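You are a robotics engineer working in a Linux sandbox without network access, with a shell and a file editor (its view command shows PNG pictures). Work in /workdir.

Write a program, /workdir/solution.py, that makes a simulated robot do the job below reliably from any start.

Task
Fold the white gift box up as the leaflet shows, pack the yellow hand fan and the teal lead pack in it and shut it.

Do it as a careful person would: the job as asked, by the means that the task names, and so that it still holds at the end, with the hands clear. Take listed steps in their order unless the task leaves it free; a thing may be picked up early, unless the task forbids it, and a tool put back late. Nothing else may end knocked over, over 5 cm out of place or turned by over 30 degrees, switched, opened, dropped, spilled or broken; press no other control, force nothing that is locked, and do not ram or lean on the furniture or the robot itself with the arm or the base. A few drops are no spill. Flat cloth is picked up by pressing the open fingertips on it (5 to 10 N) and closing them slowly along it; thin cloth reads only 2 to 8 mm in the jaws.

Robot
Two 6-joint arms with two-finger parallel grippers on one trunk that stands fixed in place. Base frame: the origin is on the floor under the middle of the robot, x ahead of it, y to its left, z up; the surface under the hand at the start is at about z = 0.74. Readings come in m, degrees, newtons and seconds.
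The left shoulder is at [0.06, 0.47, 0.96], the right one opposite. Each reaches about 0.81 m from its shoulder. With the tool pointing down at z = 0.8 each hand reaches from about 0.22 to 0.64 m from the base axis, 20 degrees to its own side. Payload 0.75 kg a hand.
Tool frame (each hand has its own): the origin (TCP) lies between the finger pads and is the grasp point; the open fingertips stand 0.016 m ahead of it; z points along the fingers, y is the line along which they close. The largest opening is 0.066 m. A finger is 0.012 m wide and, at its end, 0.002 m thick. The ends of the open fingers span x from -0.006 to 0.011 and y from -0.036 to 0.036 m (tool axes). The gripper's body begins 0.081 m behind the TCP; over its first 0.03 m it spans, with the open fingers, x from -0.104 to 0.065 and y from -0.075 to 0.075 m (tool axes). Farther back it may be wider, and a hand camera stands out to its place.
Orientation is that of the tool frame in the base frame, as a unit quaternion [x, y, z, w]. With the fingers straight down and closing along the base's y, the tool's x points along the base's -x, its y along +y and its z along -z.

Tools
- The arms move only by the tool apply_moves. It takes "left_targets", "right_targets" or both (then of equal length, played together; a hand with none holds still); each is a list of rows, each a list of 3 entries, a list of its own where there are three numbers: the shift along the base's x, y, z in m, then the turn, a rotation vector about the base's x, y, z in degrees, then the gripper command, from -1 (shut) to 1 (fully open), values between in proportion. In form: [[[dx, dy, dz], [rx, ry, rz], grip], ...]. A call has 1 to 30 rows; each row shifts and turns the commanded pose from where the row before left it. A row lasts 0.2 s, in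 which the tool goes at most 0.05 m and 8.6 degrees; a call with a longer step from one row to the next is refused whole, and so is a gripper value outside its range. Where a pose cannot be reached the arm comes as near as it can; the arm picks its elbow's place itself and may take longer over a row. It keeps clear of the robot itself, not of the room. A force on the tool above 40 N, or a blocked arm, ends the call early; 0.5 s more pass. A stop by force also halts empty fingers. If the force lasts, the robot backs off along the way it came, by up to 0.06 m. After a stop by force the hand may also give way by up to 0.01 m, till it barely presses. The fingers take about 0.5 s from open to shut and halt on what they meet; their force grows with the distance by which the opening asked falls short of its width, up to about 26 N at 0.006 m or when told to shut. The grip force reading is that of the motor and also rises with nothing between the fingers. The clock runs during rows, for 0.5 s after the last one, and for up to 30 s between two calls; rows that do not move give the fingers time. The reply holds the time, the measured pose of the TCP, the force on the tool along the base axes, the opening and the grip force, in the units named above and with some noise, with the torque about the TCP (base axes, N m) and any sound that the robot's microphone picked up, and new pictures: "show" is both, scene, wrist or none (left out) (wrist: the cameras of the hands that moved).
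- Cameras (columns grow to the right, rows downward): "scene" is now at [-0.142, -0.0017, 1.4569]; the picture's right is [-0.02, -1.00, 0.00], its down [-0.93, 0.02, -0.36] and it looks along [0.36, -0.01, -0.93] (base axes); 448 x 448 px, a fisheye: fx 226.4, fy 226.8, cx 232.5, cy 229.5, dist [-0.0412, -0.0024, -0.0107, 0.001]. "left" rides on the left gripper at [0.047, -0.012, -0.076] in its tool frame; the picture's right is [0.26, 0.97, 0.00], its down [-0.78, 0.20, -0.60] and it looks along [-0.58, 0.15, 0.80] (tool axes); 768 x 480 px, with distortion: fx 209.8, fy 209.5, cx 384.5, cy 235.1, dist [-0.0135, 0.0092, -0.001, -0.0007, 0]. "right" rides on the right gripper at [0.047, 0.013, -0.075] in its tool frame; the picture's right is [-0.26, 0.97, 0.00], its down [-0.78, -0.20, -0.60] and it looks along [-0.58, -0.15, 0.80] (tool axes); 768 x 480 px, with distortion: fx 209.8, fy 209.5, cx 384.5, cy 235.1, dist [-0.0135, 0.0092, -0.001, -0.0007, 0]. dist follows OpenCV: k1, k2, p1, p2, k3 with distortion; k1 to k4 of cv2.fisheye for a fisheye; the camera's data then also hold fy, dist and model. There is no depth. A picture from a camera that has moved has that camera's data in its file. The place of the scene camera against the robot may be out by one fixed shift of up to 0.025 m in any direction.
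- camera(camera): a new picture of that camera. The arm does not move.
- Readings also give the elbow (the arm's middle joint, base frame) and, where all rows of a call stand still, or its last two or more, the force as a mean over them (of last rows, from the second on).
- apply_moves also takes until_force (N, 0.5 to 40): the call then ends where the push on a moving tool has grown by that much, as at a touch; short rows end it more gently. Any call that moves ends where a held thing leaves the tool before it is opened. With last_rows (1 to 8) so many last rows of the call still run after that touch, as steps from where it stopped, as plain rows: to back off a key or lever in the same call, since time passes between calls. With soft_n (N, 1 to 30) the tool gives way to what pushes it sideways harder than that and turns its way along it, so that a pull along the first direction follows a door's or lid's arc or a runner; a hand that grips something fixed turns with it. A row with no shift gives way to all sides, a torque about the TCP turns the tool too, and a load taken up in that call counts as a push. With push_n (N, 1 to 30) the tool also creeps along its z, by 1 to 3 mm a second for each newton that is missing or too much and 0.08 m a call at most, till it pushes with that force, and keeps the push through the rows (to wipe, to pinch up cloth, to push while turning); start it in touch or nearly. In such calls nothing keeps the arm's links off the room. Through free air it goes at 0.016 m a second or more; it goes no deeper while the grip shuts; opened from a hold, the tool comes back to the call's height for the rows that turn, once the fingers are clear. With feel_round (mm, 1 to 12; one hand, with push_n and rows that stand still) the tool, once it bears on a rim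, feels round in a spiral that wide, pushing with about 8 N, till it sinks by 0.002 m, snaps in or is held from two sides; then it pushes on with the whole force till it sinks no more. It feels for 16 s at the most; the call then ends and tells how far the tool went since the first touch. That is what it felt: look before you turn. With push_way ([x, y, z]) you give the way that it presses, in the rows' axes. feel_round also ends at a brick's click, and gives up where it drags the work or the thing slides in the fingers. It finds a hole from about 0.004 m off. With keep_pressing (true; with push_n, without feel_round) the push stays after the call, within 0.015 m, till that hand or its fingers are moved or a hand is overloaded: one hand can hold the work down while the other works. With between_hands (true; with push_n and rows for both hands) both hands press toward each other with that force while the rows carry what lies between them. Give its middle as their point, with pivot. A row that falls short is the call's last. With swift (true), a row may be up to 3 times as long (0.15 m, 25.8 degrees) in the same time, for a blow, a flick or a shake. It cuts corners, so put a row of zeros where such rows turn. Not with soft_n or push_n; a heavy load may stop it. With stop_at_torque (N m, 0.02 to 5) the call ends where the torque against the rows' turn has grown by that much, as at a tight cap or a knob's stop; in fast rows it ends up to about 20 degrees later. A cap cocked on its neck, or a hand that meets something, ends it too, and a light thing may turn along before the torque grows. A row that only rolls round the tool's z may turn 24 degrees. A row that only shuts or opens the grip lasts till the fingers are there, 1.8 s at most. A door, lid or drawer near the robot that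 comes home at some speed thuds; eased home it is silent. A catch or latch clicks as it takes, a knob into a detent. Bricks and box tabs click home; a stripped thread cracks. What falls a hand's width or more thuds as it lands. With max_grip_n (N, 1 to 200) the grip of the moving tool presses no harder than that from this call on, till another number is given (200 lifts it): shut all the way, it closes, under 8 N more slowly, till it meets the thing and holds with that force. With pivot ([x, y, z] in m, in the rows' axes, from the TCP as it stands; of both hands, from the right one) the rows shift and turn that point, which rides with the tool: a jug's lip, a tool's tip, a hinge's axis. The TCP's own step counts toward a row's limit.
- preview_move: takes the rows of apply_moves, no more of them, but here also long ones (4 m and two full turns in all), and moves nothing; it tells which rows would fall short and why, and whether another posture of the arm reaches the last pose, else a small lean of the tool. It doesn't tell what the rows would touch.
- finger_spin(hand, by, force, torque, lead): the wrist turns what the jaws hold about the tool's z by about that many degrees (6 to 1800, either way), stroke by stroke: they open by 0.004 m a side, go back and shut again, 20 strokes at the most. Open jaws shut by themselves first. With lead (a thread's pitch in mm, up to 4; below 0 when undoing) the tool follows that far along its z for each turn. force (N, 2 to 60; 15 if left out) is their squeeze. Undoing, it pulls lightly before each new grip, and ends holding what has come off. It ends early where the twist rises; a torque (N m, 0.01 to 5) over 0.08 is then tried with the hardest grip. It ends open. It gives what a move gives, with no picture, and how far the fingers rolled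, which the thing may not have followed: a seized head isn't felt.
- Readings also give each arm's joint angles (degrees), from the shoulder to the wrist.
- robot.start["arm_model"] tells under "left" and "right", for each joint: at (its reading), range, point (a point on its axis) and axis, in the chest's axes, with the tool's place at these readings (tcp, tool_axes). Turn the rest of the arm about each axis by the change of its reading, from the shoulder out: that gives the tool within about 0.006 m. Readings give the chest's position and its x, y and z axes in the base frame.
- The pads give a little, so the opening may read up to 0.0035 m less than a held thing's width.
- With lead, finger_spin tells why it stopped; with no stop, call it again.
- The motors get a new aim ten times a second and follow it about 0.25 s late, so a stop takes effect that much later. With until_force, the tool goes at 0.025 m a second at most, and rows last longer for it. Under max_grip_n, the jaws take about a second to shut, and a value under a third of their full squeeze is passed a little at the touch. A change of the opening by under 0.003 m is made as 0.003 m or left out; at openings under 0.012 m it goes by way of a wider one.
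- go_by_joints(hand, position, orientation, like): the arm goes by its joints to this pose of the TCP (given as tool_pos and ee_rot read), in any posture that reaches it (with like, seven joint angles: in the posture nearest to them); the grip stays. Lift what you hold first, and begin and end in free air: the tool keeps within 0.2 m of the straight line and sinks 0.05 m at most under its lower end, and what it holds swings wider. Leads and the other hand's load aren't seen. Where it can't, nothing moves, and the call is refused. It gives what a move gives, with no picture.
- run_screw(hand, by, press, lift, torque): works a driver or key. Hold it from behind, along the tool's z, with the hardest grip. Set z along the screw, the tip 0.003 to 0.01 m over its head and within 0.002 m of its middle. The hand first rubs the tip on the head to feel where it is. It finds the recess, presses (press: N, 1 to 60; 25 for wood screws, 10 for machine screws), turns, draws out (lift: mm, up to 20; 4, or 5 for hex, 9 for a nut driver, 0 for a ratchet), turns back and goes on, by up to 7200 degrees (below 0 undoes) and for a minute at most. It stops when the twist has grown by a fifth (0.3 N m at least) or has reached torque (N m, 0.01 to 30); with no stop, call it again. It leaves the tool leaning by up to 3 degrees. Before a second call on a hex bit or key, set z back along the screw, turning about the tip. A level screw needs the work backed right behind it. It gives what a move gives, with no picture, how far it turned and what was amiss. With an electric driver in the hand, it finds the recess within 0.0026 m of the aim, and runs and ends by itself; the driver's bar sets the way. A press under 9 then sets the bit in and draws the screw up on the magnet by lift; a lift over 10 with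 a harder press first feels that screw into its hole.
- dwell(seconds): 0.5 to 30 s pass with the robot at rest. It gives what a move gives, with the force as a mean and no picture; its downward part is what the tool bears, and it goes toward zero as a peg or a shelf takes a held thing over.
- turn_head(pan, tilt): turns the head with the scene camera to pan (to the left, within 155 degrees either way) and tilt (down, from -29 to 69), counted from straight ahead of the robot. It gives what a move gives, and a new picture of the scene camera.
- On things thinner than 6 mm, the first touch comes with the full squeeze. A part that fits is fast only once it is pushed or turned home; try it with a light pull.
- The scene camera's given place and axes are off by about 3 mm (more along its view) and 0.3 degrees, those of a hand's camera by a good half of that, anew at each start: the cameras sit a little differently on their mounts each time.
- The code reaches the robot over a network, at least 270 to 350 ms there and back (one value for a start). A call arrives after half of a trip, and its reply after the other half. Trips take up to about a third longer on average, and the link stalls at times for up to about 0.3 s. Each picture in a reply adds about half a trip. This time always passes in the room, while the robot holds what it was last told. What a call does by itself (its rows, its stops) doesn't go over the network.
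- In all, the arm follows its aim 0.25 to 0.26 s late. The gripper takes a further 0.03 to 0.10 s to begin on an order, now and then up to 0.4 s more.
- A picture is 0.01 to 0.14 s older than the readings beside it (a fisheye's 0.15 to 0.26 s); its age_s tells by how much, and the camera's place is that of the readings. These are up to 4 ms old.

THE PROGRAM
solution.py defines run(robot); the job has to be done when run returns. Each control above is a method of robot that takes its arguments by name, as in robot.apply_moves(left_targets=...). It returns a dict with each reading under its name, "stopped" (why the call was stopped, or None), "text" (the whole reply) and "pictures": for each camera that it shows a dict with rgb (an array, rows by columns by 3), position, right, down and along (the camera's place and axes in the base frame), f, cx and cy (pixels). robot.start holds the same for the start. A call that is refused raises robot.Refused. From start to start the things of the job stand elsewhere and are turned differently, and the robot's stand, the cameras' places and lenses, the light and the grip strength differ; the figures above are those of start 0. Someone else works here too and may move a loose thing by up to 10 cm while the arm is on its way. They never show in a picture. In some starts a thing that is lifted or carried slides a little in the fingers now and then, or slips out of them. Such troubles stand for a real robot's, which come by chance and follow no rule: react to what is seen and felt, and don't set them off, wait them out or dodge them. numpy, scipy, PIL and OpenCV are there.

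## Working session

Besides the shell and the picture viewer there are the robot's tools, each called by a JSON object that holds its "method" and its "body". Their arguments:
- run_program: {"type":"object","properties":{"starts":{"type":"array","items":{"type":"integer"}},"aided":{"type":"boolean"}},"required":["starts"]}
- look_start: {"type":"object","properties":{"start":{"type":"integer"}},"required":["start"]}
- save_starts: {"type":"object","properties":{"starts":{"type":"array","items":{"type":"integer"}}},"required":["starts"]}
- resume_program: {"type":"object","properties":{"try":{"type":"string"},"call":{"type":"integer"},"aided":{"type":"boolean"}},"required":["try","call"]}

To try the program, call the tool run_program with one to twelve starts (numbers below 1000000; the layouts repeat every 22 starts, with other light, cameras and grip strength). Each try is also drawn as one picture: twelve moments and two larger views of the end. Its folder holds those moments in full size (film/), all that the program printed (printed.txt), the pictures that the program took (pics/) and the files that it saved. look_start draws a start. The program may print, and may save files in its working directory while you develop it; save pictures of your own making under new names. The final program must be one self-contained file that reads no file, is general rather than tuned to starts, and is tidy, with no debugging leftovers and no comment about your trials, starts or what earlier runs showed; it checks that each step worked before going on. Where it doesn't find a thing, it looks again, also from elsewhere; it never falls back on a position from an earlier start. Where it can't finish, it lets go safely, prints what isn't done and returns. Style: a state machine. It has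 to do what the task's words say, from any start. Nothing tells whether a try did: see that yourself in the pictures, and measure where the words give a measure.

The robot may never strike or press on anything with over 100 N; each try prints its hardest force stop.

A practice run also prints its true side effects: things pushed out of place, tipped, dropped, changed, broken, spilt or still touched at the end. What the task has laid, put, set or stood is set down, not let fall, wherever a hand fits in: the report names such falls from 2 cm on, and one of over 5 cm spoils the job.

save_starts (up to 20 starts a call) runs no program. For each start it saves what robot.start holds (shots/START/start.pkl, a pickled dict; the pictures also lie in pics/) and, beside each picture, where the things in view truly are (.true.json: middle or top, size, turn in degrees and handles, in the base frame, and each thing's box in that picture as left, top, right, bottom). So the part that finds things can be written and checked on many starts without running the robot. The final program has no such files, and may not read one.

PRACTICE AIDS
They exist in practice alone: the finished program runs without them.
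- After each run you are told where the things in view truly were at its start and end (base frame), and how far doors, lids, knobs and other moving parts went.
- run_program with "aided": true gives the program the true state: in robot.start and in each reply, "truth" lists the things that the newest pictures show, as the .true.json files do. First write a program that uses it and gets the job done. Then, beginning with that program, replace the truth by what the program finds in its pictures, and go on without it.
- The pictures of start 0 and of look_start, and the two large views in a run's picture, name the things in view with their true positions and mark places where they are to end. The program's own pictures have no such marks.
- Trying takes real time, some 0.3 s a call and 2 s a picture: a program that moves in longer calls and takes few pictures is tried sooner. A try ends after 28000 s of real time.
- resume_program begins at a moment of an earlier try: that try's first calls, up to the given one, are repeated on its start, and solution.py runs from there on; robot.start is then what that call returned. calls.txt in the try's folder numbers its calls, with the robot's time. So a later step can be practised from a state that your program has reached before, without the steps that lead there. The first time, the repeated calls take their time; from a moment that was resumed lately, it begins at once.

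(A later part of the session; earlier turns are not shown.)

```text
truly, at the end (base frame, m): white gift box middle [0.379, -0.005, 0.741], turned -91.0 degrees; white gift box left wall top middle [0.382, 0.111, 0.816], turned to 88.6 degrees (shut 90.0, open 0.0); white gift box right wall top middle [0.377, -0.121, 0.816], turned to 94.4 degrees (shut 90.0, open 0.0); white gift box left lid wing middle [0.383, 0.103, 0.786], turned to 93.3 degrees (shut 90.0, open 0.0); white gift box left outer wall middle [0.382, 0.113, 0.779], turned to 89.7 degrees (shut 90.0, open 0.0); white gift box right lid wing middle [0.378, -0.115, 0.786], turned to 91.1 degrees (shut 90.0, open 0.0); white gift box left inner wall middle [0.382, 0.108, 0.779], turned to 90.9 degrees (shut 90.0, open 0.0); white gift box right outer wall middle [0.377, -0.124, 0.779], turned to 89.7 degrees (shut 90.0, open 0.0); white gift box right inner wall middle [0.377, -0.119, 0.779], turned to 85.3 degrees (shut 90.0, open 0.0); white gift box lid middle [0.38, -0.005, 0.814], turned to 91.5 degrees (shut 90.0, open 0.0); white gift box back wall middle [0.432, -0.006, 0.779], turned to 90.8 degrees (shut 90.0, open 0.0); white gift box front wall middle [0.326, -0.004, 0.778], turned to 89.4 degrees (shut 90.0, open 0.0); gift box leaflet middle [0.767, -0.099, 0.873], turned -91.0 degrees
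truly, parts that move: white gift box right front ear turns from 90 (shut) to 0 (open) degrees: -0 at the start, -74.3 to 157.3 on the way, 89.5 at the end; white gift box right outer wall turns from 90 (shut) to 0 (open) degrees: -0 at the start, -0.5 to 90.3 on the way, 89.7 at the end; white gift box right wall top turns from 90 (shut) to 0 (open) degrees: 0 at the start, 0 to 95.9 on the way, 94.4 at the end; white gift box front wall turns from 90 (shut) to 0 (open) degrees: -0 at the start, -0 to 163.4 on the way, 89.4 at the end; white gift box right inner wall turns from 90 (shut) to 0 (open) degrees: 0 at the start, 0 to 107.8 on the way, 85.3 at the end; white gift box right back ear turns from 90 (shut) to 0 (open) degrees: 0 at the start, -74.3 to 152.2 on the way, 89.5 at the end; white gift box back wall turns from 90 (shut) to 0 (open) degrees: -0 at the start, -0 to 165.2 on the way, 90.8 at the end; white gift box right lid wing turns from 90 (shut) to 0 (open) degrees: 0 at the start, 0 to 172 on the way, 91.1 at the end
Trouble in "fold the right side": injected.
Trouble in "fold the right side": the box has moved.
Trouble in "pack the lead pack": the lead pack has slipped out of the jaws.
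Done: the box is folded, packed and shut.
n429 real 1203 (379, -5, -1.0, 0) lid=92

start 71: the program ran to its end; ended at 975 s after 447 calls; force stops 1, the hardest at 40 N; side effects: none; picture: runs/081_start71/film.png
truly, at the start (base frame, m): white gift box middle [0.341, 0.078, 0.741], turned -114.0 degrees; yellow hand fan middle [0.553, 0.484, 0.774], turned 107.0 degrees; white gift box inside top [0.344, 0.076, 0.742], turned -114.0 degrees; teal lead pack middle [0.51, -0.275, 0.751], turned -106.0 degrees; white gift box right back ear middle [0.366, -0.086, 0.741], turned to 0.0 degrees (shut 90.0, open 0.0); white gift box right outer wall middle [0.278, -0.065, 0.741], turned to -0.0 degrees (shut 90.0, open 0.0); white gift box right wall top middle [0.262, -0.101, 0.741], turned to 0.0 degrees (shut 90.0, open 0.0); white gift box back wall middle [0.424, 0.041, 0.741], turned to -0.0 degrees (shut 90.0, open 0.0); white gift box right lid wing middle [0.45, -0.122, 0.741], turned to 0.0 degrees (shut 90.0, open 0.0); white gift box right inner wall middle [0.246, -0.137, 0.741], turned to 0.0 degrees (shut 90.0, open 0.0); white gift box left outer wall middle [0.404, 0.221, 0.741], turned to -0.0 degrees (shut 90.0, open 0.0); white gift box right front ear middle [0.203, -0.014, 0.741], turned to -0.0 degrees (shut 90.0, open 0.0); white gift box left wall top middle [0.42, 0.257, 0.741], turned to 0.0 degrees (shut 90.0, open 0.0); white gift box left inner wall middle [0.435, 0.293, 0.741], turned to 0.0 degrees (shut 90.0, open 0.0); white gift box left front ear middle [0.315, 0.242, 0.741], turned to -0.0 degrees (shut 90.0, open 0.0); white gift box lid middle [0.506, 0.005, 0.741], turned to -0.0 degrees (shut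 90.0, open 0.0)
truly, at the end (base frame, m): white gift box right wall top middle [0.375, -0.124, 0.816], turned to 94.6 degrees (shut 90.0, open 0.0); white gift box left wall top middle [0.376, 0.108, 0.816], turned to 85.4 degrees (shut 90.0, open 0.0); white gift box right lid wing middle [0.376, -0.115, 0.786], turned to 96.7 degrees (shut 90.0, open 0.0); white gift box right outer wall middle [0.375, -0.126, 0.779], turned to 89.7 degrees (shut 90.0, open 0.0); white gift box left lid wing middle [0.377, 0.102, 0.786], turned to 89.3 degrees (shut 90.0, open 0.0); white gift box right inner wall middle [0.375, -0.121, 0.779], turned to 85.1 degrees (shut 90.0, open 0.0); white gift box left outer wall middle [0.376, 0.111, 0.779], turned to 89.7 degrees (shut 90.0, open 0.0); white gift box left inner wall middle [0.376, 0.105, 0.779], turned to 94.1 degrees (shut 90.0, open 0.0); white gift box lid middle [0.375, -0.008, 0.814], turned to 91.4 degrees (shut 90.0, open 0.0); white gift box back wall middle [0.428, -0.008, 0.779], turned to 90.9 degrees (shut 90.0, open 0.0); white gift box front wall middle [0.321, -0.008, 0.778], turned to 89.4 degrees (shut 90.0, open 0.0); white gift box tuck flap middle [0.324, -0.008, 0.777], turned to 88.3 degrees (shut 90.0, open 0.0); gift box leaflet middle [0.758, 0.031, 0.873], turned -93.0 degrees
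truly, parts that move: white gift box right back ear turns from 90 (shut) to 0 (open) degrees: 0 at the start, -72.5 to 153.8 on the way, 89.5 at the end; white gift box right outer wall turns from 90 (shut) to 0 (open) degrees: -0 at the start, -0 to 89.8 on the way, 89.7 at the end; white gift box right wall top turns from 90 (shut) to 0 (open) degrees: 0 at the start, 0 to 95.1 on the way, 94.6 at the end; white gift box back wall turns from 90 (shut) to 0 (open) degrees: -0 at the start, -0 to 164.8 on the way, 90.9 at the end; white gift box right lid wing turns from 90 (shut) to 0 (open) degrees: 0 at the start, 0 to 172 on the way, 96.7 at the end; white gift box right inner wall turns from 90 (shut) to 0 (open) degrees: 0 at the start, 0 to 107.8 on the way, 85.1 at the end; white gift box left outer wall turns from 90 (shut) to 0 (open) degrees: -0 at the start, -0.4 to 90.3 on the way, 89.7 at the end; white gift box right front ear turns from 90 (shut) to 0 (open) degrees: -0 at the start, -74.8 to 161.7 on the way, 89.5 at the end
Trouble in "pack the lead pack": the lead pack has slipped out of the jaws.
Trouble in "pack the hand fan": the hand fan has slipped out of the jaws.
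Done: the box is folded, packed and shut.
n447 real 1164 (375, -8, 0.0, 0) lid=91

start 72: the program ran to its end; ended at 864 s after 384 calls; force stops 0; side effects: none; picture: runs/081_start72/film.png
truly, at the start (base frame, m): white gift box middle [0.259, 0.034, 0.741], turned -104.0 degrees; yellow hand fan middle [0.428, 0.422, 0.774], turned 74.0 degrees; white gift box inside top [0.263, 0.033, 0.742], turned -104.0 degrees; teal lead pack middle [0.42, -0.283, 0.751], turned 80.0 degrees; white gift box left back ear middle [0.379, 0.149, 0.741], turned to 0.0 degrees (shut 90.0, open 0.0); white gift box left wall top middle [0.305, 0.224, 0.741], turned to 0.0 degrees (shut 90.0, open 0.0); white gift box left outer wall middle [0.296, 0.186, 0.741], turned to -0.0 degrees (shut 90.0, open 0.0); white gift box left inner wall middle [0.315, 0.262, 0.741], turned to 0.0 degrees (shut 90.0, open 0.0); white gift box right back ear middle [0.313, -0.123, 0.741], turned to 0.0 degrees (shut 90.0, open 0.0); white gift box right lid wing middle [0.402, -0.143, 0.741], turned to 0.0 degrees (shut 90.0, open 0.0); white gift box left lid wing middle [0.467, 0.126, 0.741], turned to 0.0 degrees (shut 90.0, open 0.0); white gift box right outer wall middle [0.222, -0.118, 0.741], turned to -0.0 degrees (shut 90.0, open 0.0); white gift box right wall top middle [0.213, -0.156, 0.741], turned to 0.0 degrees (shut 90.0, open 0.0); white gift box back wall middle [0.348, 0.013, 0.741], turned to -0.0 degrees (shut 90.0, open 0.0); white gift box left front ear middle [0.205, 0.191, 0.741], turned to -0.0 degrees (shut 90.0, open 0.0); white gift box lid middle [0.435, -0.009, 0.741], turned to -0.0 degrees (shut 90.0, open 0.0)
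truly, at the end (base frame, m): white gift box middle [0.365, -0.001, 0.741], turned -94.0 degrees; white gift box left wall top middle [0.372, 0.115, 0.816], turned to 86.6 degrees (shut 90.0, open 0.0); white gift box right wall top middle [0.357, -0.117, 0.816], turned to 95.1 degrees (shut 90.0, open 0.0); white gift box left lid wing middle [0.373, 0.107, 0.786], turned to 93.7 degrees (shut 90.0, open 0.0); white gift box left outer wall middle [0.373, 0.117, 0.779], turned to 89.7 degrees (shut 90.0, open 0.0); white gift box right lid wing middle [0.359, -0.109, 0.786], turned to 92.5 degrees (shut 90.0, open 0.0); white gift box left inner wall middle [0.372, 0.112, 0.779], turned to 92.8 degrees (shut 90.0, open 0.0); white gift box right outer wall middle [0.357, -0.119, 0.779], turned to 89.7 degrees (shut 90.0, open 0.0); white gift box left back ear middle [0.401, 0.113, 0.776], turned to 89.5 degrees (shut 90.0, open 0.0); white gift box right inner wall middle [0.358, -0.114, 0.779], turned to 84.3 degrees (shut 90.0, open 0.0); white gift box lid middle [0.365, -0.001, 0.814], turned to 91.3 degrees (shut 90.0, open 0.0); white gift box back wall middle [0.418, -0.004, 0.779], turned to 90.9 degrees (shut 90.0, open 0.0); white gift box front wall middle [0.311, 0.003, 0.778], turned to 89.4 degrees (shut 90.0, open 0.0); gift box leaflet middle [0.714, 0.03, 0.873], turned -88.0 degrees; manual carton middle [0.7, -0.45, 0.795], turned -88.0 degrees
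truly, parts that move: white gift box left back ear turns from 90 (shut) to 0 (open) degrees: 0 at the start, -77.3 to 153.7 on the way, 89.5 at the end; white gift box left wall top turns from 90 (shut) to 0 (open) degrees: 0 at the start, -3.6 to 88.8 on the way, 86.6 at the end; white gift box left outer wall turns from 90 (shut) to 0 (open) degrees: -0 at the start, -0.6 to 90.3 on the way, 89.7 at the end; white gift box left inner wall turns from 90 (shut) to 0 (open) degrees: 0 at the start, 0 to 109.1 on the way, 92.8 at the end; white gift box right back ear turns from 90 (shut) to 0 (open) degrees: 0 at the start, -77.3 to 153.2 on the way, 89.5 at the end; white gift box right lid wing turns from 90 (shut) to 0 (open) degrees: 0 at the start, 0 to 172 on the way, 92.5 at the end; white gift box left lid wing turns from 90 (shut) to 0 (open) degrees: 0 at the start, 0 to 172 on the way, 93.7 at the end; white gift box right outer wall turns from 90 (shut) to 0 (open) degrees: -0 at the start, -0.2 to 90.3 on the way, 89.7 at the end
Trouble in "fold the front wall": injected.
Trouble in "pack the hand fan": the hand fan has slipped out of the jaws.
Done: the box is folded, packed and shut.
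n384 real 1104 (365, -1, -4.0, 0) lid=91

start 73: the program ran to its end; ended at 821 s after 354 calls; force stops 0; side effects: none; picture: runs/081_start73/film.png
truly, at the start (base frame, m): white gift box middle [0.337, 0.009, 0.741], turned -99.0 degrees; yellow hand fan middle [0.54, 0.305, 0.774], turned -92.0 degrees; white gift box inside top [0.341, 0.009, 0.742], turned -99.0 degrees; teal lead pack middle [0.391, -0.346, 0.751], turned -88.0 degrees; white gift box right outer wall middle [0.313, -0.145, 0.741], turned to -0.0 degrees (shut 90.0, open 0.0); white gift box right wall top middle [0.307, -0.184, 0.741], turned to 0.0 degrees (shut 90.0, open 0.0); white gift box right back ear middle [0.404, -0.142, 0.741], turned to 0.0 degrees (shut 90.0, open 0.0); white gift box right front ear middle [0.227, -0.115, 0.741], turned to -0.0 degrees (shut 90.0, open 0.0); white gift box right inner wall middle [0.301, -0.223, 0.741], turned to 0.0 degrees (shut 90.0, open 0.0); white gift box back wall middle [0.427, -0.005, 0.741], turned to -0.0 degrees (shut 90.0, open 0.0); white gift box right lid wing middle [0.495, -0.155, 0.741], turned to 0.0 degrees (shut 90.0, open 0.0); white gift box front wall middle [0.247, 0.023, 0.741], turned to -0.0 degrees (shut 90.0, open 0.0); white gift box lid middle [0.516, -0.018, 0.741], turned to -0.0 degrees (shut 90.0, open 0.0); white gift box left back ear middle [0.446, 0.134, 0.741], turned to 0.0 degrees (shut 90.0, open 0.0); white gift box tuck flap middle [0.602, -0.031, 0.741], turned to -0.0 degrees (shut 90.0, open 0.0); white gift box left outer wall middle [0.361, 0.164, 0.741], turned to -0.0 degrees (shut 90.0, open 0.0)
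truly, at the end (base frame, m): white gift box middle [0.381, 0.0, 0.741], turned -90.0 degrees; white gift box right wall top middle [0.382, -0.116, 0.816], turned to 94.9 degrees (shut 90.0, open 0.0); white gift box left wall top middle [0.38, 0.116, 0.816], turned to 85.5 degrees (shut 90.0, open 0.0); white gift box left lid wing middle [0.381, 0.11, 0.786], turned to 90.4 degrees (shut 90.0, open 0.0); white gift box right lid wing middle [0.383, -0.108, 0.786], turned to 93.8 degrees (shut 90.0, open 0.0); white gift box right outer wall middle [0.382, -0.119, 0.779], turned to 89.7 degrees (shut 90.0, open 0.0); white gift box left outer wall middle [0.38, 0.118, 0.779], turned to 89.7 degrees (shut 90.0, open 0.0); white gift box left inner wall middle [0.38, 0.113, 0.779], turned to 93.9 degrees (shut 90.0, open 0.0); white gift box right inner wall middle [0.382, -0.114, 0.779], turned to 85.1 degrees (shut 90.0, open 0.0); white gift box lid middle [0.381, 0.0, 0.814], turned to 91.5 degrees (shut 90.0, open 0.0); white gift box back wall middle [0.434, 0.0, 0.779], turned to 90.8 degrees (shut 90.0, open 0.0); white gift box front wall middle [0.327, -0.001, 0.778], turned to 89.4 degrees (shut 90.0, open 0.0); gift box leaflet middle [0.76, -0.001, 0.873], turned -86.0 degrees
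truly, parts that move: white gift box right outer wall turns from 90 (shut) to 0 (open) degrees: -0 at the start, -0 to 89.8 on the way, 89.7 at the end; white gift box right wall top turns from 90 (shut) to 0 (open) degrees: 0 at the start, 0 to 100.8 on the way, 94.9 at the end; white gift box right back ear turns from 90 (shut) to 0 (open) degrees: 0 at the start, -74 to 154.1 on the way, 89.5 at the end; white gift box right front ear turns from 90 (shut) to 0 (open) degrees: -0 at the start, -74.9 to 162.5 on the way, 89.5 at the end; white gift box right inner wall turns from 90 (shut) to 0 (open) degrees: 0 at the start, 0 to 106.4 on the way, 85.1 at the end; white gift box back wall turns from 90 (shut) to 0 (open) degrees: -0 at the start, -0 to 165.2 on the way, 90.8 at the end; white gift box right lid wing turns from 90 (shut) to 0 (open) degrees: 0 at the start, 0 to 172 on the way, 93.8 at the end; white gift box front wall turns from 90 (shut) to 0 (open) degrees: -0 at the start, -0 to 163.5 on the way, 89.4 at the end
Trouble in "pack the lead pack": the lead pack has slipped out of the jaws.
Done: the box is folded, packed and shut.
n354 real 1034 (381, 0, 0.0, 0) lid=92

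start 74: the program ran to its end; ended at 618 s after 287 calls; force stops 0; side effects: none; picture: runs/081_start74/film.png
truly, at the start (base frame, m): white gift box middle [0.296, -0.035, 0.741], turned -106.0 degrees; yellow hand fan middle [0.389, 0.4, 0.774], turned 90.0 degrees; white gift box inside top [0.3, -0.036, 0.742], turned -106.0 degrees; teal lead pack middle [0.542, -0.295, 0.751], turned -152.0 degrees; white gift box left inner wall middle [0.362, 0.19, 0.741], turned to 0.0 degrees (shut 90.0, open 0.0); white gift box left wall top middle [0.351, 0.153, 0.741], turned to 0.0 degrees (shut 90.0, open 0.0); white gift box left outer wall middle [0.34, 0.115, 0.741], turned to -0.0 degrees (shut 90.0, open 0.0); white gift box right back ear middle [0.343, -0.194, 0.741], turned to 0.0 degrees (shut 90.0, open 0.0); white gift box back wall middle [0.384, -0.061, 0.741], turned to -0.0 degrees (shut 90.0, open 0.0); white gift box right outer wall middle [0.253, -0.185, 0.741], turned to -0.0 degrees (shut 90.0, open 0.0); white gift box left back ear middle [0.421, 0.074, 0.741], turned to 0.0 degrees (shut 90.0, open 0.0); white gift box left front ear middle [0.249, 0.124, 0.741], turned to -0.0 degrees (shut 90.0, open 0.0); white gift box right wall top middle [0.242, -0.223, 0.741], turned to 0.0 degrees (shut 90.0, open 0.0); white gift box right lid wing middle [0.432, -0.218, 0.741], turned to 0.0 degrees (shut 90.0, open 0.0); white gift box lid middle [0.47, -0.086, 0.741], turned to -0.0 degrees (shut 90.0, open 0.0); white gift box right front ear middle [0.172, -0.145, 0.741], turned to -0.0 degrees (shut 90.0, open 0.0)
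truly, at the end (base frame, m): white gift box middle [0.339, -0.004, 0.761], turned -81.0 degrees; yellow hand fan middle [0.417, 0.451, 0.778], turned 0.0 degrees; white gift box inside top [0.343, -0.003, 0.761], turned -81.0 degrees; teal lead pack middle [0.412, -0.379, 0.751], turned 179.0 degrees; white gift box left wall top middle [0.348, 0.122, 0.832], turned to 48.7 degrees (shut 90.0, open 0.0); white gift box right front ear middle [0.339, -0.119, 0.811], turned to 95.9 degrees (shut 90.0, open 0.0); white gift box left inner wall middle [0.349, 0.086, 0.82], turned to 69.1 degrees (shut 90.0, open 0.0); white gift box left outer wall middle [0.333, 0.118, 0.796], turned to 85.2 degrees (shut 90.0, open 0.0); white gift box left front ear middle [0.302, 0.108, 0.811], turned to 88.8 degrees (shut 90.0, open 0.0); white gift box left back ear middle [0.367, 0.119, 0.784], turned to 88.5 degrees (shut 90.0, open 0.0); white gift box left lid wing middle [0.466, 0.133, 0.812], turned to 80.7 degrees (shut 90.0, open 0.0); white gift box right wall top middle [0.371, -0.197, 0.762], turned to 0.0 degrees (shut 90.0, open 0.0); white gift box right inner wall middle [0.377, -0.236, 0.762], turned to -0.0 degrees (shut 90.0, open 0.0); white gift box right outer wall middle [0.364, -0.158, 0.761], turned to 0.3 degrees (shut 90.0, open 0.0); white gift box right back ear middle [0.406, -0.116, 0.784], turned to 76.9 degrees (shut 90.0, open 0.0); white gift box right lid wing middle [0.503, -0.09, 0.812], turned to 87.1 degrees (shut 90.0, open 0.0)
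truly, parts that move: white gift box left inner wall turns from 90 (shut) to 0 (open) degrees: 0 at the start, -0.3 to 124.6 on the way, 69.1 at the end; white gift box left wall top turns from 90 (shut) to 0 (open) degrees: 0 at the start, -3.7 to 99.5 on the way, 48.7 at the end; white gift box left outer wall turns from 90 (shut) to 0 (open) degrees: -0 at the start, -0.5 to 90.3 on the way, 85.2 at the end; white gift box right back ear turns from 90 (shut) to 0 (open) degrees: 0 at the start, -69.7 to 152.3 on the way, 76.9 at the end; white gift box back wall turns from 90 (shut) to 0 (open) degrees: -0 at the start, -0 to 163.8 on the way, 84.8 at the end; white gift box right outer wall turns from 90 (shut) to 0 (open) degrees: -0 at the start, -0.1 to 2.3 on the way, 0.3 at the end; white gift box left back ear turns from 90 (shut) to 0 (open) degrees: 0 at the start, -69.7 to 152.7 on the way, 88.5 at the end; white gift box left front ear turns from 90 (shut) to 0 (open) degrees: -0 at the start, -76.4 to 160.4 on the way, 88.8 at the end
Trouble in "squeeze the front ears": injected.
Trouble in "fold the left side": the left side wall did not click.
Trouble in "fold the left side": a pose is out of reach.
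Trouble in "fold the left side": a pose is out of reach.
Trouble in "fold the left side": a pose is out of reach.
Not done: fold the left side, fold the right side, pack the lead pack, pack the hand fan, fold the wings in, swing the lid over, tuck the flap in, press the lid shut.
n287 real 798 (339, -4, 9.0, 22) lid=-79

start 75: the program ran to its end; ended at 718 s after 324 calls; force stops 0; side effects: none; picture: runs/081_start75/film.png
truly, at the start (base frame, m): white gift box middle [0.299, -0.058, 0.741], turned -105.0 degrees; yellow hand fan middle [0.451, 0.248, 0.774], turned -67.0 degrees; white gift box inside top [0.303, -0.059, 0.742], turned -105.0 degrees; teal lead pack middle [0.295, -0.485, 0.751], turned -116.0 degrees; white gift box left outer wall middle [0.339, 0.093, 0.741], turned to -0.0 degrees (shut 90.0, open 0.0); white gift box left wall top middle [0.349, 0.132, 0.741], turned to 0.0 degrees (shut 90.0, open 0.0); white gift box left inner wall middle [0.359, 0.17, 0.741], turned to 0.0 degrees (shut 90.0, open 0.0); white gift box left back ear middle [0.421, 0.055, 0.741], turned to 0.0 degrees (shut 90.0, open 0.0); white gift box left front ear middle [0.249, 0.1, 0.741], turned to -0.0 degrees (shut 90.0, open 0.0); white gift box right back ear middle [0.35, -0.216, 0.741], turned to 0.0 degrees (shut 90.0, open 0.0); white gift box right lid wing middle [0.439, -0.237, 0.741], turned to 0.0 degrees (shut 90.0, open 0.0); white gift box right outer wall middle [0.26, -0.209, 0.741], turned to -0.0 degrees (shut 90.0, open 0.0); white gift box left lid wing middle [0.509, 0.03, 0.741], turned to 0.0 degrees (shut 90.0, open 0.0); white gift box right wall top middle [0.25, -0.247, 0.741], turned to 0.0 degrees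 (shut 90.0, open 0.0); white gift box back wall middle [0.388, -0.081, 0.741], turned to -0.0 degrees (shut 90.0, open 0.0); white gift box front wall middle [0.212, -0.035, 0.741], turned to -0.0 degrees (shut 90.0, open 0.0)
truly, at the end (base frame, m): white gift box middle [0.387, 0.009, 0.741], turned -86.0 degrees; yellow hand fan middle [0.396, 0.001, 0.785], turned 94.0 degrees; white gift box inside top [0.391, 0.01, 0.742], turned -86.0 degrees; teal lead pack middle [0.39, 0.063, 0.753], turned -177.0 degrees; white gift box back wall middle [0.442, 0.013, 0.779], turned to 88.8 degrees (shut 90.0, open 0.0); white gift box front wall middle [0.333, 0.006, 0.778], turned to 89.2 degrees (shut 90.0, open 0.0); white gift box right wall top middle [0.395, -0.107, 0.816], turned to 88.9 degrees (shut 90.0, open 0.0); white gift box lid middle [0.494, 0.017, 0.82], turned to -84.2 degrees (shut 90.0, open 0.0); white gift box right inner wall middle [0.395, -0.104, 0.779], turned to 91.3 degrees (shut 90.0, open 0.0); white gift box right back ear middle [0.426, -0.104, 0.777], turned to 89.5 degrees (shut 90.0, open 0.0); white gift box right outer wall middle [0.395, -0.109, 0.779], turned to 89.7 degrees (shut 90.0, open 0.0); white gift box right front ear middle [0.365, -0.108, 0.777], turned to 89.5 degrees (shut 90.0, open 0.0); white gift box left lid wing middle [0.484, 0.131, 0.848], turned to 80.8 degrees (shut 90.0, open 0.0); white gift box right lid wing middle [0.5, -0.094, 0.848], turned to 89.0 degrees (shut 90.0, open 0.0); white gift box left wall top middle [0.38, 0.125, 0.816], turned to 87.0 degrees (shut 90.0, open 0.0); white gift box left outer wall middle [0.379, 0.128, 0.779], turned to 89.6 degrees (shut 90.0, open 0.0)
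truly, parts that move: white gift box left outer wall turns from 90 (shut) to 0 (open) degrees: -0 at the start, -0.4 to 90.3 on the way, 89.6 at the end; white gift box left wall top turns from 90 (shut) to 0 (open) degrees: 0 at the start, -1.8 to 88.4 on the way, 87 at the end; white gift box left inner wall turns from 90 (shut) to 0 (open) degrees: 0 at the start, 0 to 98.5 on the way, 92.4 at the end; white gift box left back ear turns from 90 (shut) to 0 (open) degrees: 0 at the start, -72.4 to 153.5 on the way, 89.5 at the end; white gift box left front ear turns from 90 (shut) to 0 (open) degrees: -0 at the start, -75.2 to 164.2 on the way, 89.5 at the end; white gift box right back ear turns from 90 (shut) to 0 (open) degrees: 0 at the start, -72.4 to 155.4 on the way, 89.5 at the end; white gift box right lid wing turns from 90 (shut) to 0 (open) degrees: 0 at the start, 0 to 172 on the way, 89 at the end; white gift box right outer wall turns from 90 (shut) to 0 (open) degrees: -0 at the start, -0.5 to 89.9 on the way, 89.7 at the end
Trouble in "pack the hand fan": the hand fan has slipped out of the jaws.
Trouble in "pack the hand fan": go_by_joints was refused: it found no way there; nothing moved.
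Trouble in "pack the hand fan": go_by_joints was refused: it found no way there; nothing moved.
Trouble in "pack the hand fan": go_by_joints was refused: it found no way there; nothing moved.
The hands could not be taken clear: go_by_joints was refused: it found no way there; nothing moved.
Not done: pack the hand fan, fold the wings in, swing the lid over, tuck the flap in, press the lid shut.
n320 real 937 (387, 9, 4.0, 0) lid=-84

start 76: the program ran to its end; ended at 777 s after 346 calls; force stops 0; side effects: none; picture: runs/081_start76/film.png
truly, at the start (base frame, m): white gift box middle [0.323, 0.002, 0.741], turned -120.0 degrees; yellow hand fan middle [0.339, 0.397, 0.774], turned 154.0 degrees; white gift box inside top [0.327, 0.0, 0.742], turned -120.0 degrees; teal lead pack middle [0.363, -0.354, 0.751], turned -33.0 degrees; white gift box right back ear middle [0.329, -0.164, 0.741], turned to 0.0 degrees (shut 90.0, open 0.0); white gift box left front ear middle [0.317, 0.168, 0.741], turned to -0.0 degrees (shut 90.0, open 0.0); white gift box left outer wall middle [0.402, 0.137, 0.741], turned to -0.0 degrees (shut 90.0, open 0.0); white gift box right outer wall middle [0.244, -0.133, 0.741], turned to -0.0 degrees (shut 90.0, open 0.0); white gift box left wall top middle [0.422, 0.171, 0.741], turned to 0.0 degrees (shut 90.0, open 0.0); white gift box right wall top middle [0.224, -0.167, 0.741], turned to 0.0 degrees (shut 90.0, open 0.0); white gift box right lid wing middle [0.409, -0.209, 0.741], turned to 0.0 degrees (shut 90.0, open 0.0); white gift box back wall middle [0.402, -0.044, 0.741], turned to -0.0 degrees (shut 90.0, open 0.0); white gift box front wall middle [0.245, 0.048, 0.741], turned to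 -0.0 degrees (shut 90.0, open 0.0); white gift box left inner wall middle [0.442, 0.205, 0.741], turned to 0.0 degrees (shut 90.0, open 0.0); white gift box right inner wall middle [0.204, -0.201, 0.741], turned to 0.0 degrees (shut 90.0, open 0.0); white gift box lid middle [0.479, -0.089, 0.741], turned to -0.0 degrees (shut 90.0, open 0.0)
truly, at the end (base frame, m): white gift box middle [0.374, 0.342, 0.784], turned -85.0 degrees; yellow hand fan middle [0.422, 0.454, 0.774], turned 178.0 degrees; white gift box inside top [0.378, 0.342, 0.783], turned -85.0 degrees; teal lead pack middle [0.398, 0.215, 0.753], turned 5.0 degrees; white gift box left wall top middle [0.4, 0.449, 0.867], turned to 86.7 degrees (shut 90.0, open 0.0); white gift box left outer wall middle [0.381, 0.455, 0.835], turned to 89.6 degrees (shut 90.0, open 0.0); white gift box left lid wing middle [0.507, 0.46, 0.845], turned to 82.5 degrees (shut 90.0, open 0.0); white gift box left inner wall middle [0.382, 0.45, 0.835], turned to 92.7 degrees (shut 90.0, open 0.0); white gift box back wall middle [0.439, 0.347, 0.791], turned to 89.0 degrees (shut 90.0, open 0.0); white gift box lid middle [0.505, 0.351, 0.803], turned to -84.2 degrees (shut 90.0, open 0.0); white gift box front wall middle [0.345, 0.33, 0.842], turned to 89.6 degrees (shut 90.0, open 0.0); white gift box tuck flap middle [0.584, 0.363, 0.768], turned to 0.1 degrees (shut 90.0, open 0.0); white gift box right wall top middle [0.421, 0.22, 0.832], turned to 85.5 degrees (shut 90.0, open 0.0); white gift box right lid wing middle [0.527, 0.24, 0.812], turned to 90.2 degrees (shut 90.0, open 0.0); white gift box right inner wall middle [0.403, 0.226, 0.8], turned to 94.6 degrees (shut 90.0, open 0.0); white gift box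 right back ear middle [0.428, 0.229, 0.783], turned to 89.5 degrees (shut 90.0, open 0.0)
truly, parts that move: white gift box right back ear turns from 90 (shut) to 0 (open) degrees: 0 at the start, -71.1 to 153.4 on the way, 89.5 at the end; white gift box left front ear turns from 90 (shut) to 0 (open) degrees: -0 at the start, -74.4 to 161.6 on the way, 89.5 at the end; white gift box left outer wall turns from 90 (shut) to 0 (open) degrees: -0 at the start, -0.3 to 90.3 on the way, 89.6 at the end; white gift box right outer wall turns from 90 (shut) to 0 (open) degrees: -0 at the start, -0 to 90.3 on the way, 89.7 at the end; white gift box left wall top turns from 90 (shut) to 0 (open) degrees: 0 at the start, -2.2 to 91.6 on the way, 86.7 at the end; white gift box right wall top turns from 90 (shut) to 0 (open) degrees: 0 at the start, -1.3 to 88.1 on the way, 85.5 at the end; white gift box right lid wing turns from 90 (shut) to 0 (open) degrees: 0 at the start, 0 to 172 on the way, 90.2 at the end; white gift box back wall turns from 90 (shut) to 0 (open) degrees: -0 at the start, -0 to 164.6 on the way, 89 at the end
Trouble in "pack the lead pack": the lead pack has slipped out of the jaws.
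Trouble in "pack the lead pack": the lead pack is not in the box.
Trouble in "pack the lead pack": the wing is not in the left jaws.
Trouble in "pack the lead pack": a pose is out of reach.
Not done: pack the lead pack, pack the hand fan, fold the wings in, swing the lid over, tuck the flap in, press the lid shut.
n346 real 1001 (374, 342, 5.0, 30) lid=-84

start 77: the program ran to its end; ended at 915 s after 374 calls; force stops 0; side effects: none; picture: runs/081_start77/film.png
truly, at the start (base frame, m): white gift box middle [0.291, 0.08, 0.741], turned -77.0 degrees; yellow hand fan middle [0.433, 0.377, 0.774], turned 113.0 degrees; white gift box inside top [0.295, 0.081, 0.742], turned -77.0 degrees; teal lead pack middle [0.486, -0.211, 0.751], turned 34.0 degrees; white gift box right outer wall middle [0.327, -0.072, 0.741], turned to -0.0 degrees (shut 90.0, open 0.0); white gift box right wall top middle [0.336, -0.111, 0.741], turned to 0.0 degrees (shut 90.0, open 0.0); white gift box right back ear middle [0.41, -0.036, 0.741], turned to 0.0 degrees (shut 90.0, open 0.0); white gift box right inner wall middle [0.345, -0.149, 0.741], turned to 0.0 degrees (shut 90.0, open 0.0); white gift box right front ear middle [0.236, -0.077, 0.741], turned to -0.0 degrees (shut 90.0, open 0.0); white gift box left back ear middle [0.346, 0.236, 0.741], turned to 0.0 degrees (shut 90.0, open 0.0); white gift box left lid wing middle [0.435, 0.256, 0.741], turned to 0.0 degrees (shut 90.0, open 0.0); white gift box right lid wing middle [0.499, -0.013, 0.741], turned to 0.0 degrees (shut 90.0, open 0.0); white gift box left wall top middle [0.246, 0.27, 0.741], turned to 0.0 degrees (shut 90.0, open 0.0); white gift box back wall middle [0.38,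 0.101, 0.741], turned to -0.0 degrees (shut 90.0, open 0.0); white gift box left outer wall middle [0.255, 0.232, 0.741], turned to -0.0 degrees (shut 90.0, open 0.0); white gift box left inner wall middle [0.237, 0.309, 0.741], turned to 0.0 degrees (shut 90.0, open 0.0)
truly, at the end (base frame, m): white gift box middle [0.386, 0.008, 0.741], turned -89.0 degrees; yellow hand fan middle [0.389, 0.052, 0.813], turned 92.0 degrees; white gift box inside top [0.39, 0.008, 0.742], turned -89.0 degrees; teal lead pack middle [0.391, 0.065, 0.753], turned 4.0 degrees; white gift box left wall top middle [0.383, 0.125, 0.816], turned to 88.4 degrees (shut 90.0, open 0.0); white gift box right wall top middle [0.388, -0.108, 0.816], turned to 87.3 degrees (shut 90.0, open 0.0); white gift box left lid wing middle [0.488, 0.121, 0.849], turned to 89.2 degrees (shut 90.0, open 0.0); white gift box right lid wing middle [0.493, -0.104, 0.848], turned to 80.4 degrees (shut 90.0, open 0.0); white gift box left outer wall middle [0.383, 0.127, 0.779], turned to 89.6 degrees (shut 90.0, open 0.0); white gift box right outer wall middle [0.388, -0.11, 0.779], turned to 89.6 degrees (shut 90.0, open 0.0); white gift box left inner wall middle [0.383, 0.122, 0.779], turned to 91.0 degrees (shut 90.0, open 0.0); white gift box left back ear middle [0.414, 0.125, 0.777], turned to 89.5 degrees (shut 90.0, open 0.0); white gift box left front ear middle [0.353, 0.124, 0.777], turned to 89.5 degrees (shut 90.0, open 0.0); white gift box lid middle [0.493, 0.011, 0.821], turned to -83.7 degrees (shut 90.0, open 0.0); white gift box back wall middle [0.44, 0.01, 0.779], turned to 88.9 degrees (shut 90.0, open 0.0); white gift box front wall middle [0.332, 0.007, 0.778], turned to 89.2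 degrees (shut 90.0, open 0.0)
truly, parts that move: white gift box right outer wall turns from 90 (shut) to 0 (open) degrees: -0 at the start, -0.3 to 90.3 on the way, 89.6 at the end; white gift box right wall top turns from 90 (shut) to 0 (open) degrees: 0 at the start, -3.8 to 88.9 on the way, 87.3 at the end; white gift box right back ear turns from 90 (shut) to 0 (open) degrees: 0 at the start, -76.3 to 155.4 on the way, 89.5 at the end; white gift box right inner wall turns from 90 (shut) to 0 (open) degrees: 0 at the start, 0 to 106.6 on the way, 92.1 at the end; white gift box right front ear turns from 90 (shut) to 0 (open) degrees: -0 at the start, -76.5 to 158.9 on the way, 89.5 at the end; white gift box left back ear turns from 90 (shut) to 0 (open) degrees: 0 at the start, -76.3 to 152 on the way, 89.5 at the end; white gift box left lid wing turns from 90 (shut) to 0 (open) degrees: 0 at the start, 0 to 172 on the way, 89.2 at the end; white gift box right lid wing turns from 90 (shut) to 0 (open) degrees: 0 at the start, -0.1 to 172 on the way, 80.4 at the end
Trouble in "pack the hand fan": the hand fan has slipped out of the jaws.
Trouble in "pack the hand fan": the hand fan could not be picked up.
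Trouble in "pack the hand fan": the hand fan could not be picked up.
Trouble in "pack the hand fan": the hand fan could not be picked up.
Not done: pack the hand fan, fold the wings in, swing the lid over, tuck the flap in, press the lid shut.
n374 real 1016 (386, 8, 1.0, 0) lid=-84

start 78: the program ran to its end; ended at 832 s after 370 calls; force stops 0; side effects: none; picture: runs/081_start78/film.png
truly, at the start (base frame, m): white gift box middle [0.318, 0.058, 0.741], turned -96.0 degrees; yellow hand fan middle [0.437, 0.383, 0.774], turned 13.0 degrees; white gift box inside top [0.322, 0.057, 0.742], turned -96.0 degrees; teal lead pack middle [0.57, -0.195, 0.751], turned 61.0 degrees; white gift box left outer wall middle [0.333, 0.213, 0.741], turned to -0.0 degrees (shut 90.0, open 0.0); white gift box left back ear middle [0.421, 0.188, 0.741], turned to 0.0 degrees (shut 90.0, open 0.0); white gift box left wall top middle [0.337, 0.253, 0.741], turned to 0.0 degrees (shut 90.0, open 0.0); white gift box left inner wall middle [0.341, 0.292, 0.741], turned to 0.0 degrees (shut 90.0, open 0.0); white gift box left front ear middle [0.243, 0.206, 0.741], turned to -0.0 degrees (shut 90.0, open 0.0); white gift box left lid wing middle [0.511, 0.178, 0.741], turned to 0.0 degrees (shut 90.0, open 0.0); white gift box back wall middle [0.409, 0.049, 0.741], turned to -0.0 degrees (shut 90.0, open 0.0); white gift box front wall middle [0.228, 0.067, 0.741], turned to -0.0 degrees (shut 90.0, open 0.0); white gift box lid middle [0.498, 0.04, 0.741], turned to -0.0 degrees (shut 90.0, open 0.0); white gift box tuck flap middle [0.584, 0.031, 0.741], turned to -0.0 degrees (shut 90.0, open 0.0); white gift box right back ear middle [0.393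, -0.09, 0.741], turned to 0.0 degrees (shut 90.0, open 0.0); white gift box right outer wall middle [0.302, -0.097, 0.741], turned to -0.0 degrees (shut 90.0, open 0.0)
truly, at the end (base frame, m): white gift box right wall top middle [0.374, -0.13, 0.816], turned to 95.4 degrees (shut 90.0, open 0.0); white gift box left wall top middle [0.376, 0.103, 0.816], turned to 85.7 degrees (shut 90.0, open 0.0); white gift box right lid wing middle [0.375, -0.12, 0.786], turned to 96.6 degrees (shut 90.0, open 0.0); white gift box right outer wall middle [0.374, -0.132, 0.779], turned to 89.7 degrees (shut 90.0, open 0.0); white gift box left lid wing middle [0.377, 0.094, 0.786], turned to 94.2 degrees (shut 90.0, open 0.0); white gift box left outer wall middle [0.376, 0.105, 0.779], turned to 89.7 degrees (shut 90.0, open 0.0); white gift box right inner wall middle [0.374, -0.127, 0.779], turned to 84.1 degrees (shut 90.0, open 0.0); white gift box left inner wall middle [0.376, 0.1, 0.779], turned to 93.7 degrees (shut 90.0, open 0.0); white gift box lid middle [0.375, -0.013, 0.814], turned to 91.4 degrees (shut 90.0, open 0.0); white gift box front wall middle [0.321, -0.013, 0.778], turned to 89.4 degrees (shut 90.0, open 0.0); white gift box tuck flap middle [0.323, -0.013, 0.777], turned to 88.3 degrees (shut 90.0, open 0.0); white gift box back wall middle [0.428, -0.014, 0.779], turned to 90.9 degrees (shut 90.0, open 0.0); gift box leaflet middle [0.757, 0.068, 0.873], turned -89.0 degrees
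truly, parts that move: white gift box left outer wall turns from 90 (shut) to 0 (open) degrees: -0 at the start, -0 to 90.3 on the way, 89.7 at the end; white gift box left back ear turns from 90 (shut) to 0 (open) degrees: 0 at the start, -71.9 to 153.6 on the way, 89.5 at the end; white gift box left wall top turns from 90 (shut) to 0 (open) degrees: 0 at the start, -0.1 to 88 on the way, 85.7 at the end; white gift box left inner wall turns from 90 (shut) to 0 (open) degrees: 0 at the start, 0 to 106.8 on the way, 93.7 at the end; white gift box left front ear turns from 90 (shut) to 0 (open) degrees: -0 at the start, -75.9 to 165.5 on the way, 89.5 at the end; white gift box left lid wing turns from 90 (shut) to 0 (open) degrees: 0 at the start, 0 to 172 on the way, 94.2 at the end; white gift box back wall turns from 90 (shut) to 0 (open) degrees: -0 at the start, -0 to 164.6 on the way, 90.9 at the end; white gift box front wall turns from 90 (shut) to 0 (open) degrees: -0 at the start, -0 to 163.9 on the way, 89.4 at the end
Trouble in "pack the lead pack": the lead pack has slipped out of the jaws.
Trouble in "fold the wings in": injected.
Done: the box is folded, packed and shut.
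n370 real 1016 (375, -13, -1.0, 0) lid=91

start 79: the program ran to its end; ended at 258 s after 127 calls; force stops 0; side effects: none; picture: runs/081_start79/film.png
truly, at the start (base frame, m): white gift box middle [0.332, -0.047, 0.741], turned -90.0 degrees; yellow hand fan middle [0.507, 0.245, 0.774], turned -12.0 degrees; white gift box inside top [0.336, -0.047, 0.742], turned -90.0 degrees; teal lead pack middle [0.48, -0.331, 0.751], turned 77.0 degrees; white gift box right back ear middle [0.421, -0.187, 0.741], turned to 0.0 degrees (shut 90.0, open 0.0); white gift box right outer wall middle [0.332, -0.203, 0.741], turned to -0.0 degrees (shut 90.0, open 0.0); white gift box right wall top middle [0.332, -0.243, 0.741], turned to 0.0 degrees (shut 90.0, open 0.0); white gift box right inner wall middle [0.332, -0.282, 0.741], turned to 0.0 degrees (shut 90.0, open 0.0); white gift box left outer wall middle [0.332, 0.109, 0.741], turned to -0.0 degrees (shut 90.0, open 0.0); white gift box right lid wing middle [0.512, -0.185, 0.741], turned to 0.0 degrees (shut 90.0, open 0.0); white gift box left wall top middle [0.332, 0.149, 0.741], turned to 0.0 degrees (shut 90.0, open 0.0); white gift box right front ear middle [0.242, -0.187, 0.741], turned to -0.0 degrees (shut 90.0, open 0.0); white gift box left back ear middle [0.421, 0.093, 0.741], turned to 0.0 degrees (shut 90.0, open 0.0); white gift box left inner wall middle [0.332, 0.188, 0.741], turned to 0.0 degrees (shut 90.0, open 0.0); white gift box left front ear middle [0.242, 0.093, 0.741], turned to -0.0 degrees (shut 90.0, open 0.0); white gift box back wall middle [0.423, -0.047, 0.741], turned to -0.0 degrees (shut 90.0, open 0.0)
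truly, at the end (base frame, m): white gift box middle [0.287, -0.005, 0.741], turned -87.0 degrees; yellow hand fan middle [0.41, 0.46, 0.778], turned 2.0 degrees; white gift box inside top [0.291, -0.004, 0.742], turned -87.0 degrees; teal lead pack middle [0.421, -0.372, 0.751], turned 1.0 degrees; white gift box right wall top middle [0.297, -0.2, 0.741], turned to -0.0 degrees (shut 90.0, open 0.0); white gift box left wall top middle [0.277, 0.191, 0.741], turned to 0.0 degrees (shut 90.0, open 0.0); white gift box right inner wall middle [0.299, -0.239, 0.741], turned to -0.0 degrees (shut 90.0, open 0.0); white gift box left inner wall middle [0.275, 0.23, 0.741], turned to 0.0 degrees (shut 90.0, open 0.0); white gift box right outer wall middle [0.295, -0.16, 0.741], turned to 0.0 degrees (shut 90.0, open 0.0); white gift box left back ear middle [0.362, 0.139, 0.762], turned to 0.4 degrees (shut 90.0, open 0.0); white gift box left outer wall middle [0.279, 0.151, 0.741], turned to 0.0 degrees (shut 90.0, open 0.0); white gift box right back ear middle [0.376, -0.14, 0.762], turned to 0.1 degrees (shut 90.0, open 0.0); white gift box right front ear middle [0.205, -0.149, 0.742], turned to 0.0 degrees (shut 90.0, open 0.0); white gift box left front ear middle [0.19, 0.13, 0.742], turned to 0.5 degrees (shut 90.0, open 0.0); white gift box left lid wing middle [0.451, 0.128, 0.796], turned to 61.6 degrees (shut 90.0, open 0.0); white gift box right lid wing middle [0.464, -0.107, 0.799], turned to 87.6 degrees (shut 90.0, open 0.0)
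truly, parts that move: white gift box right back ear turns from 90 (shut) to 0 (open) degrees: 0 at the start, 0 to 0.1 on the way, 0.1 at the end; white gift box right outer wall turns from 90 (shut) to 0 (open) degrees: -0 at the start, -0 to 0.1 on the way, 0 at the end; white gift box right wall top turns from 90 (shut) to 0 (open) degrees: 0 at the start, 0 to 0 on the way, -0 at the end; white gift box right inner wall turns from 90 (shut) to 0 (open) degrees: 0 at the start, 0 to 0 on the way, -0 at the end; white gift box left outer wall turns from 90 (shut) to 0 (open) degrees: -0 at the start, -0 to 0.3 on the way, 0 at the end; white gift box right lid wing turns from 90 (shut) to 0 (open) degrees: 0 at the start, 0 to 172 on the way, 87.6 at the end; white gift box left wall top turns from 90 (shut) to 0 (open) degrees: 0 at the start, 0 to 0 on the way, 0 at the end; white gift box right front ear turns from 90 (shut) to 0 (open) degrees: -0 at the start, -0 to -0 on the way, 0 at the end
Trouble in "fold the back wall": injected.
Trouble in "fold the back wall": a pose is out of reach.
Trouble in "fold the back wall": a pose is out of reach.
Trouble in "fold the back wall": a pose is out of reach.
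Not done: fold the back wall, fold the front wall, turn in the back ears, turn in the front ears, squeeze the front ears, fold the left side, fold the right side, pack the lead pack, pack the hand fan, fold the wings in, swing the lid over, tuck the flap in, press the lid shut.
n127 real 311 (287, -5, 3.0, 0) lid=-51
```

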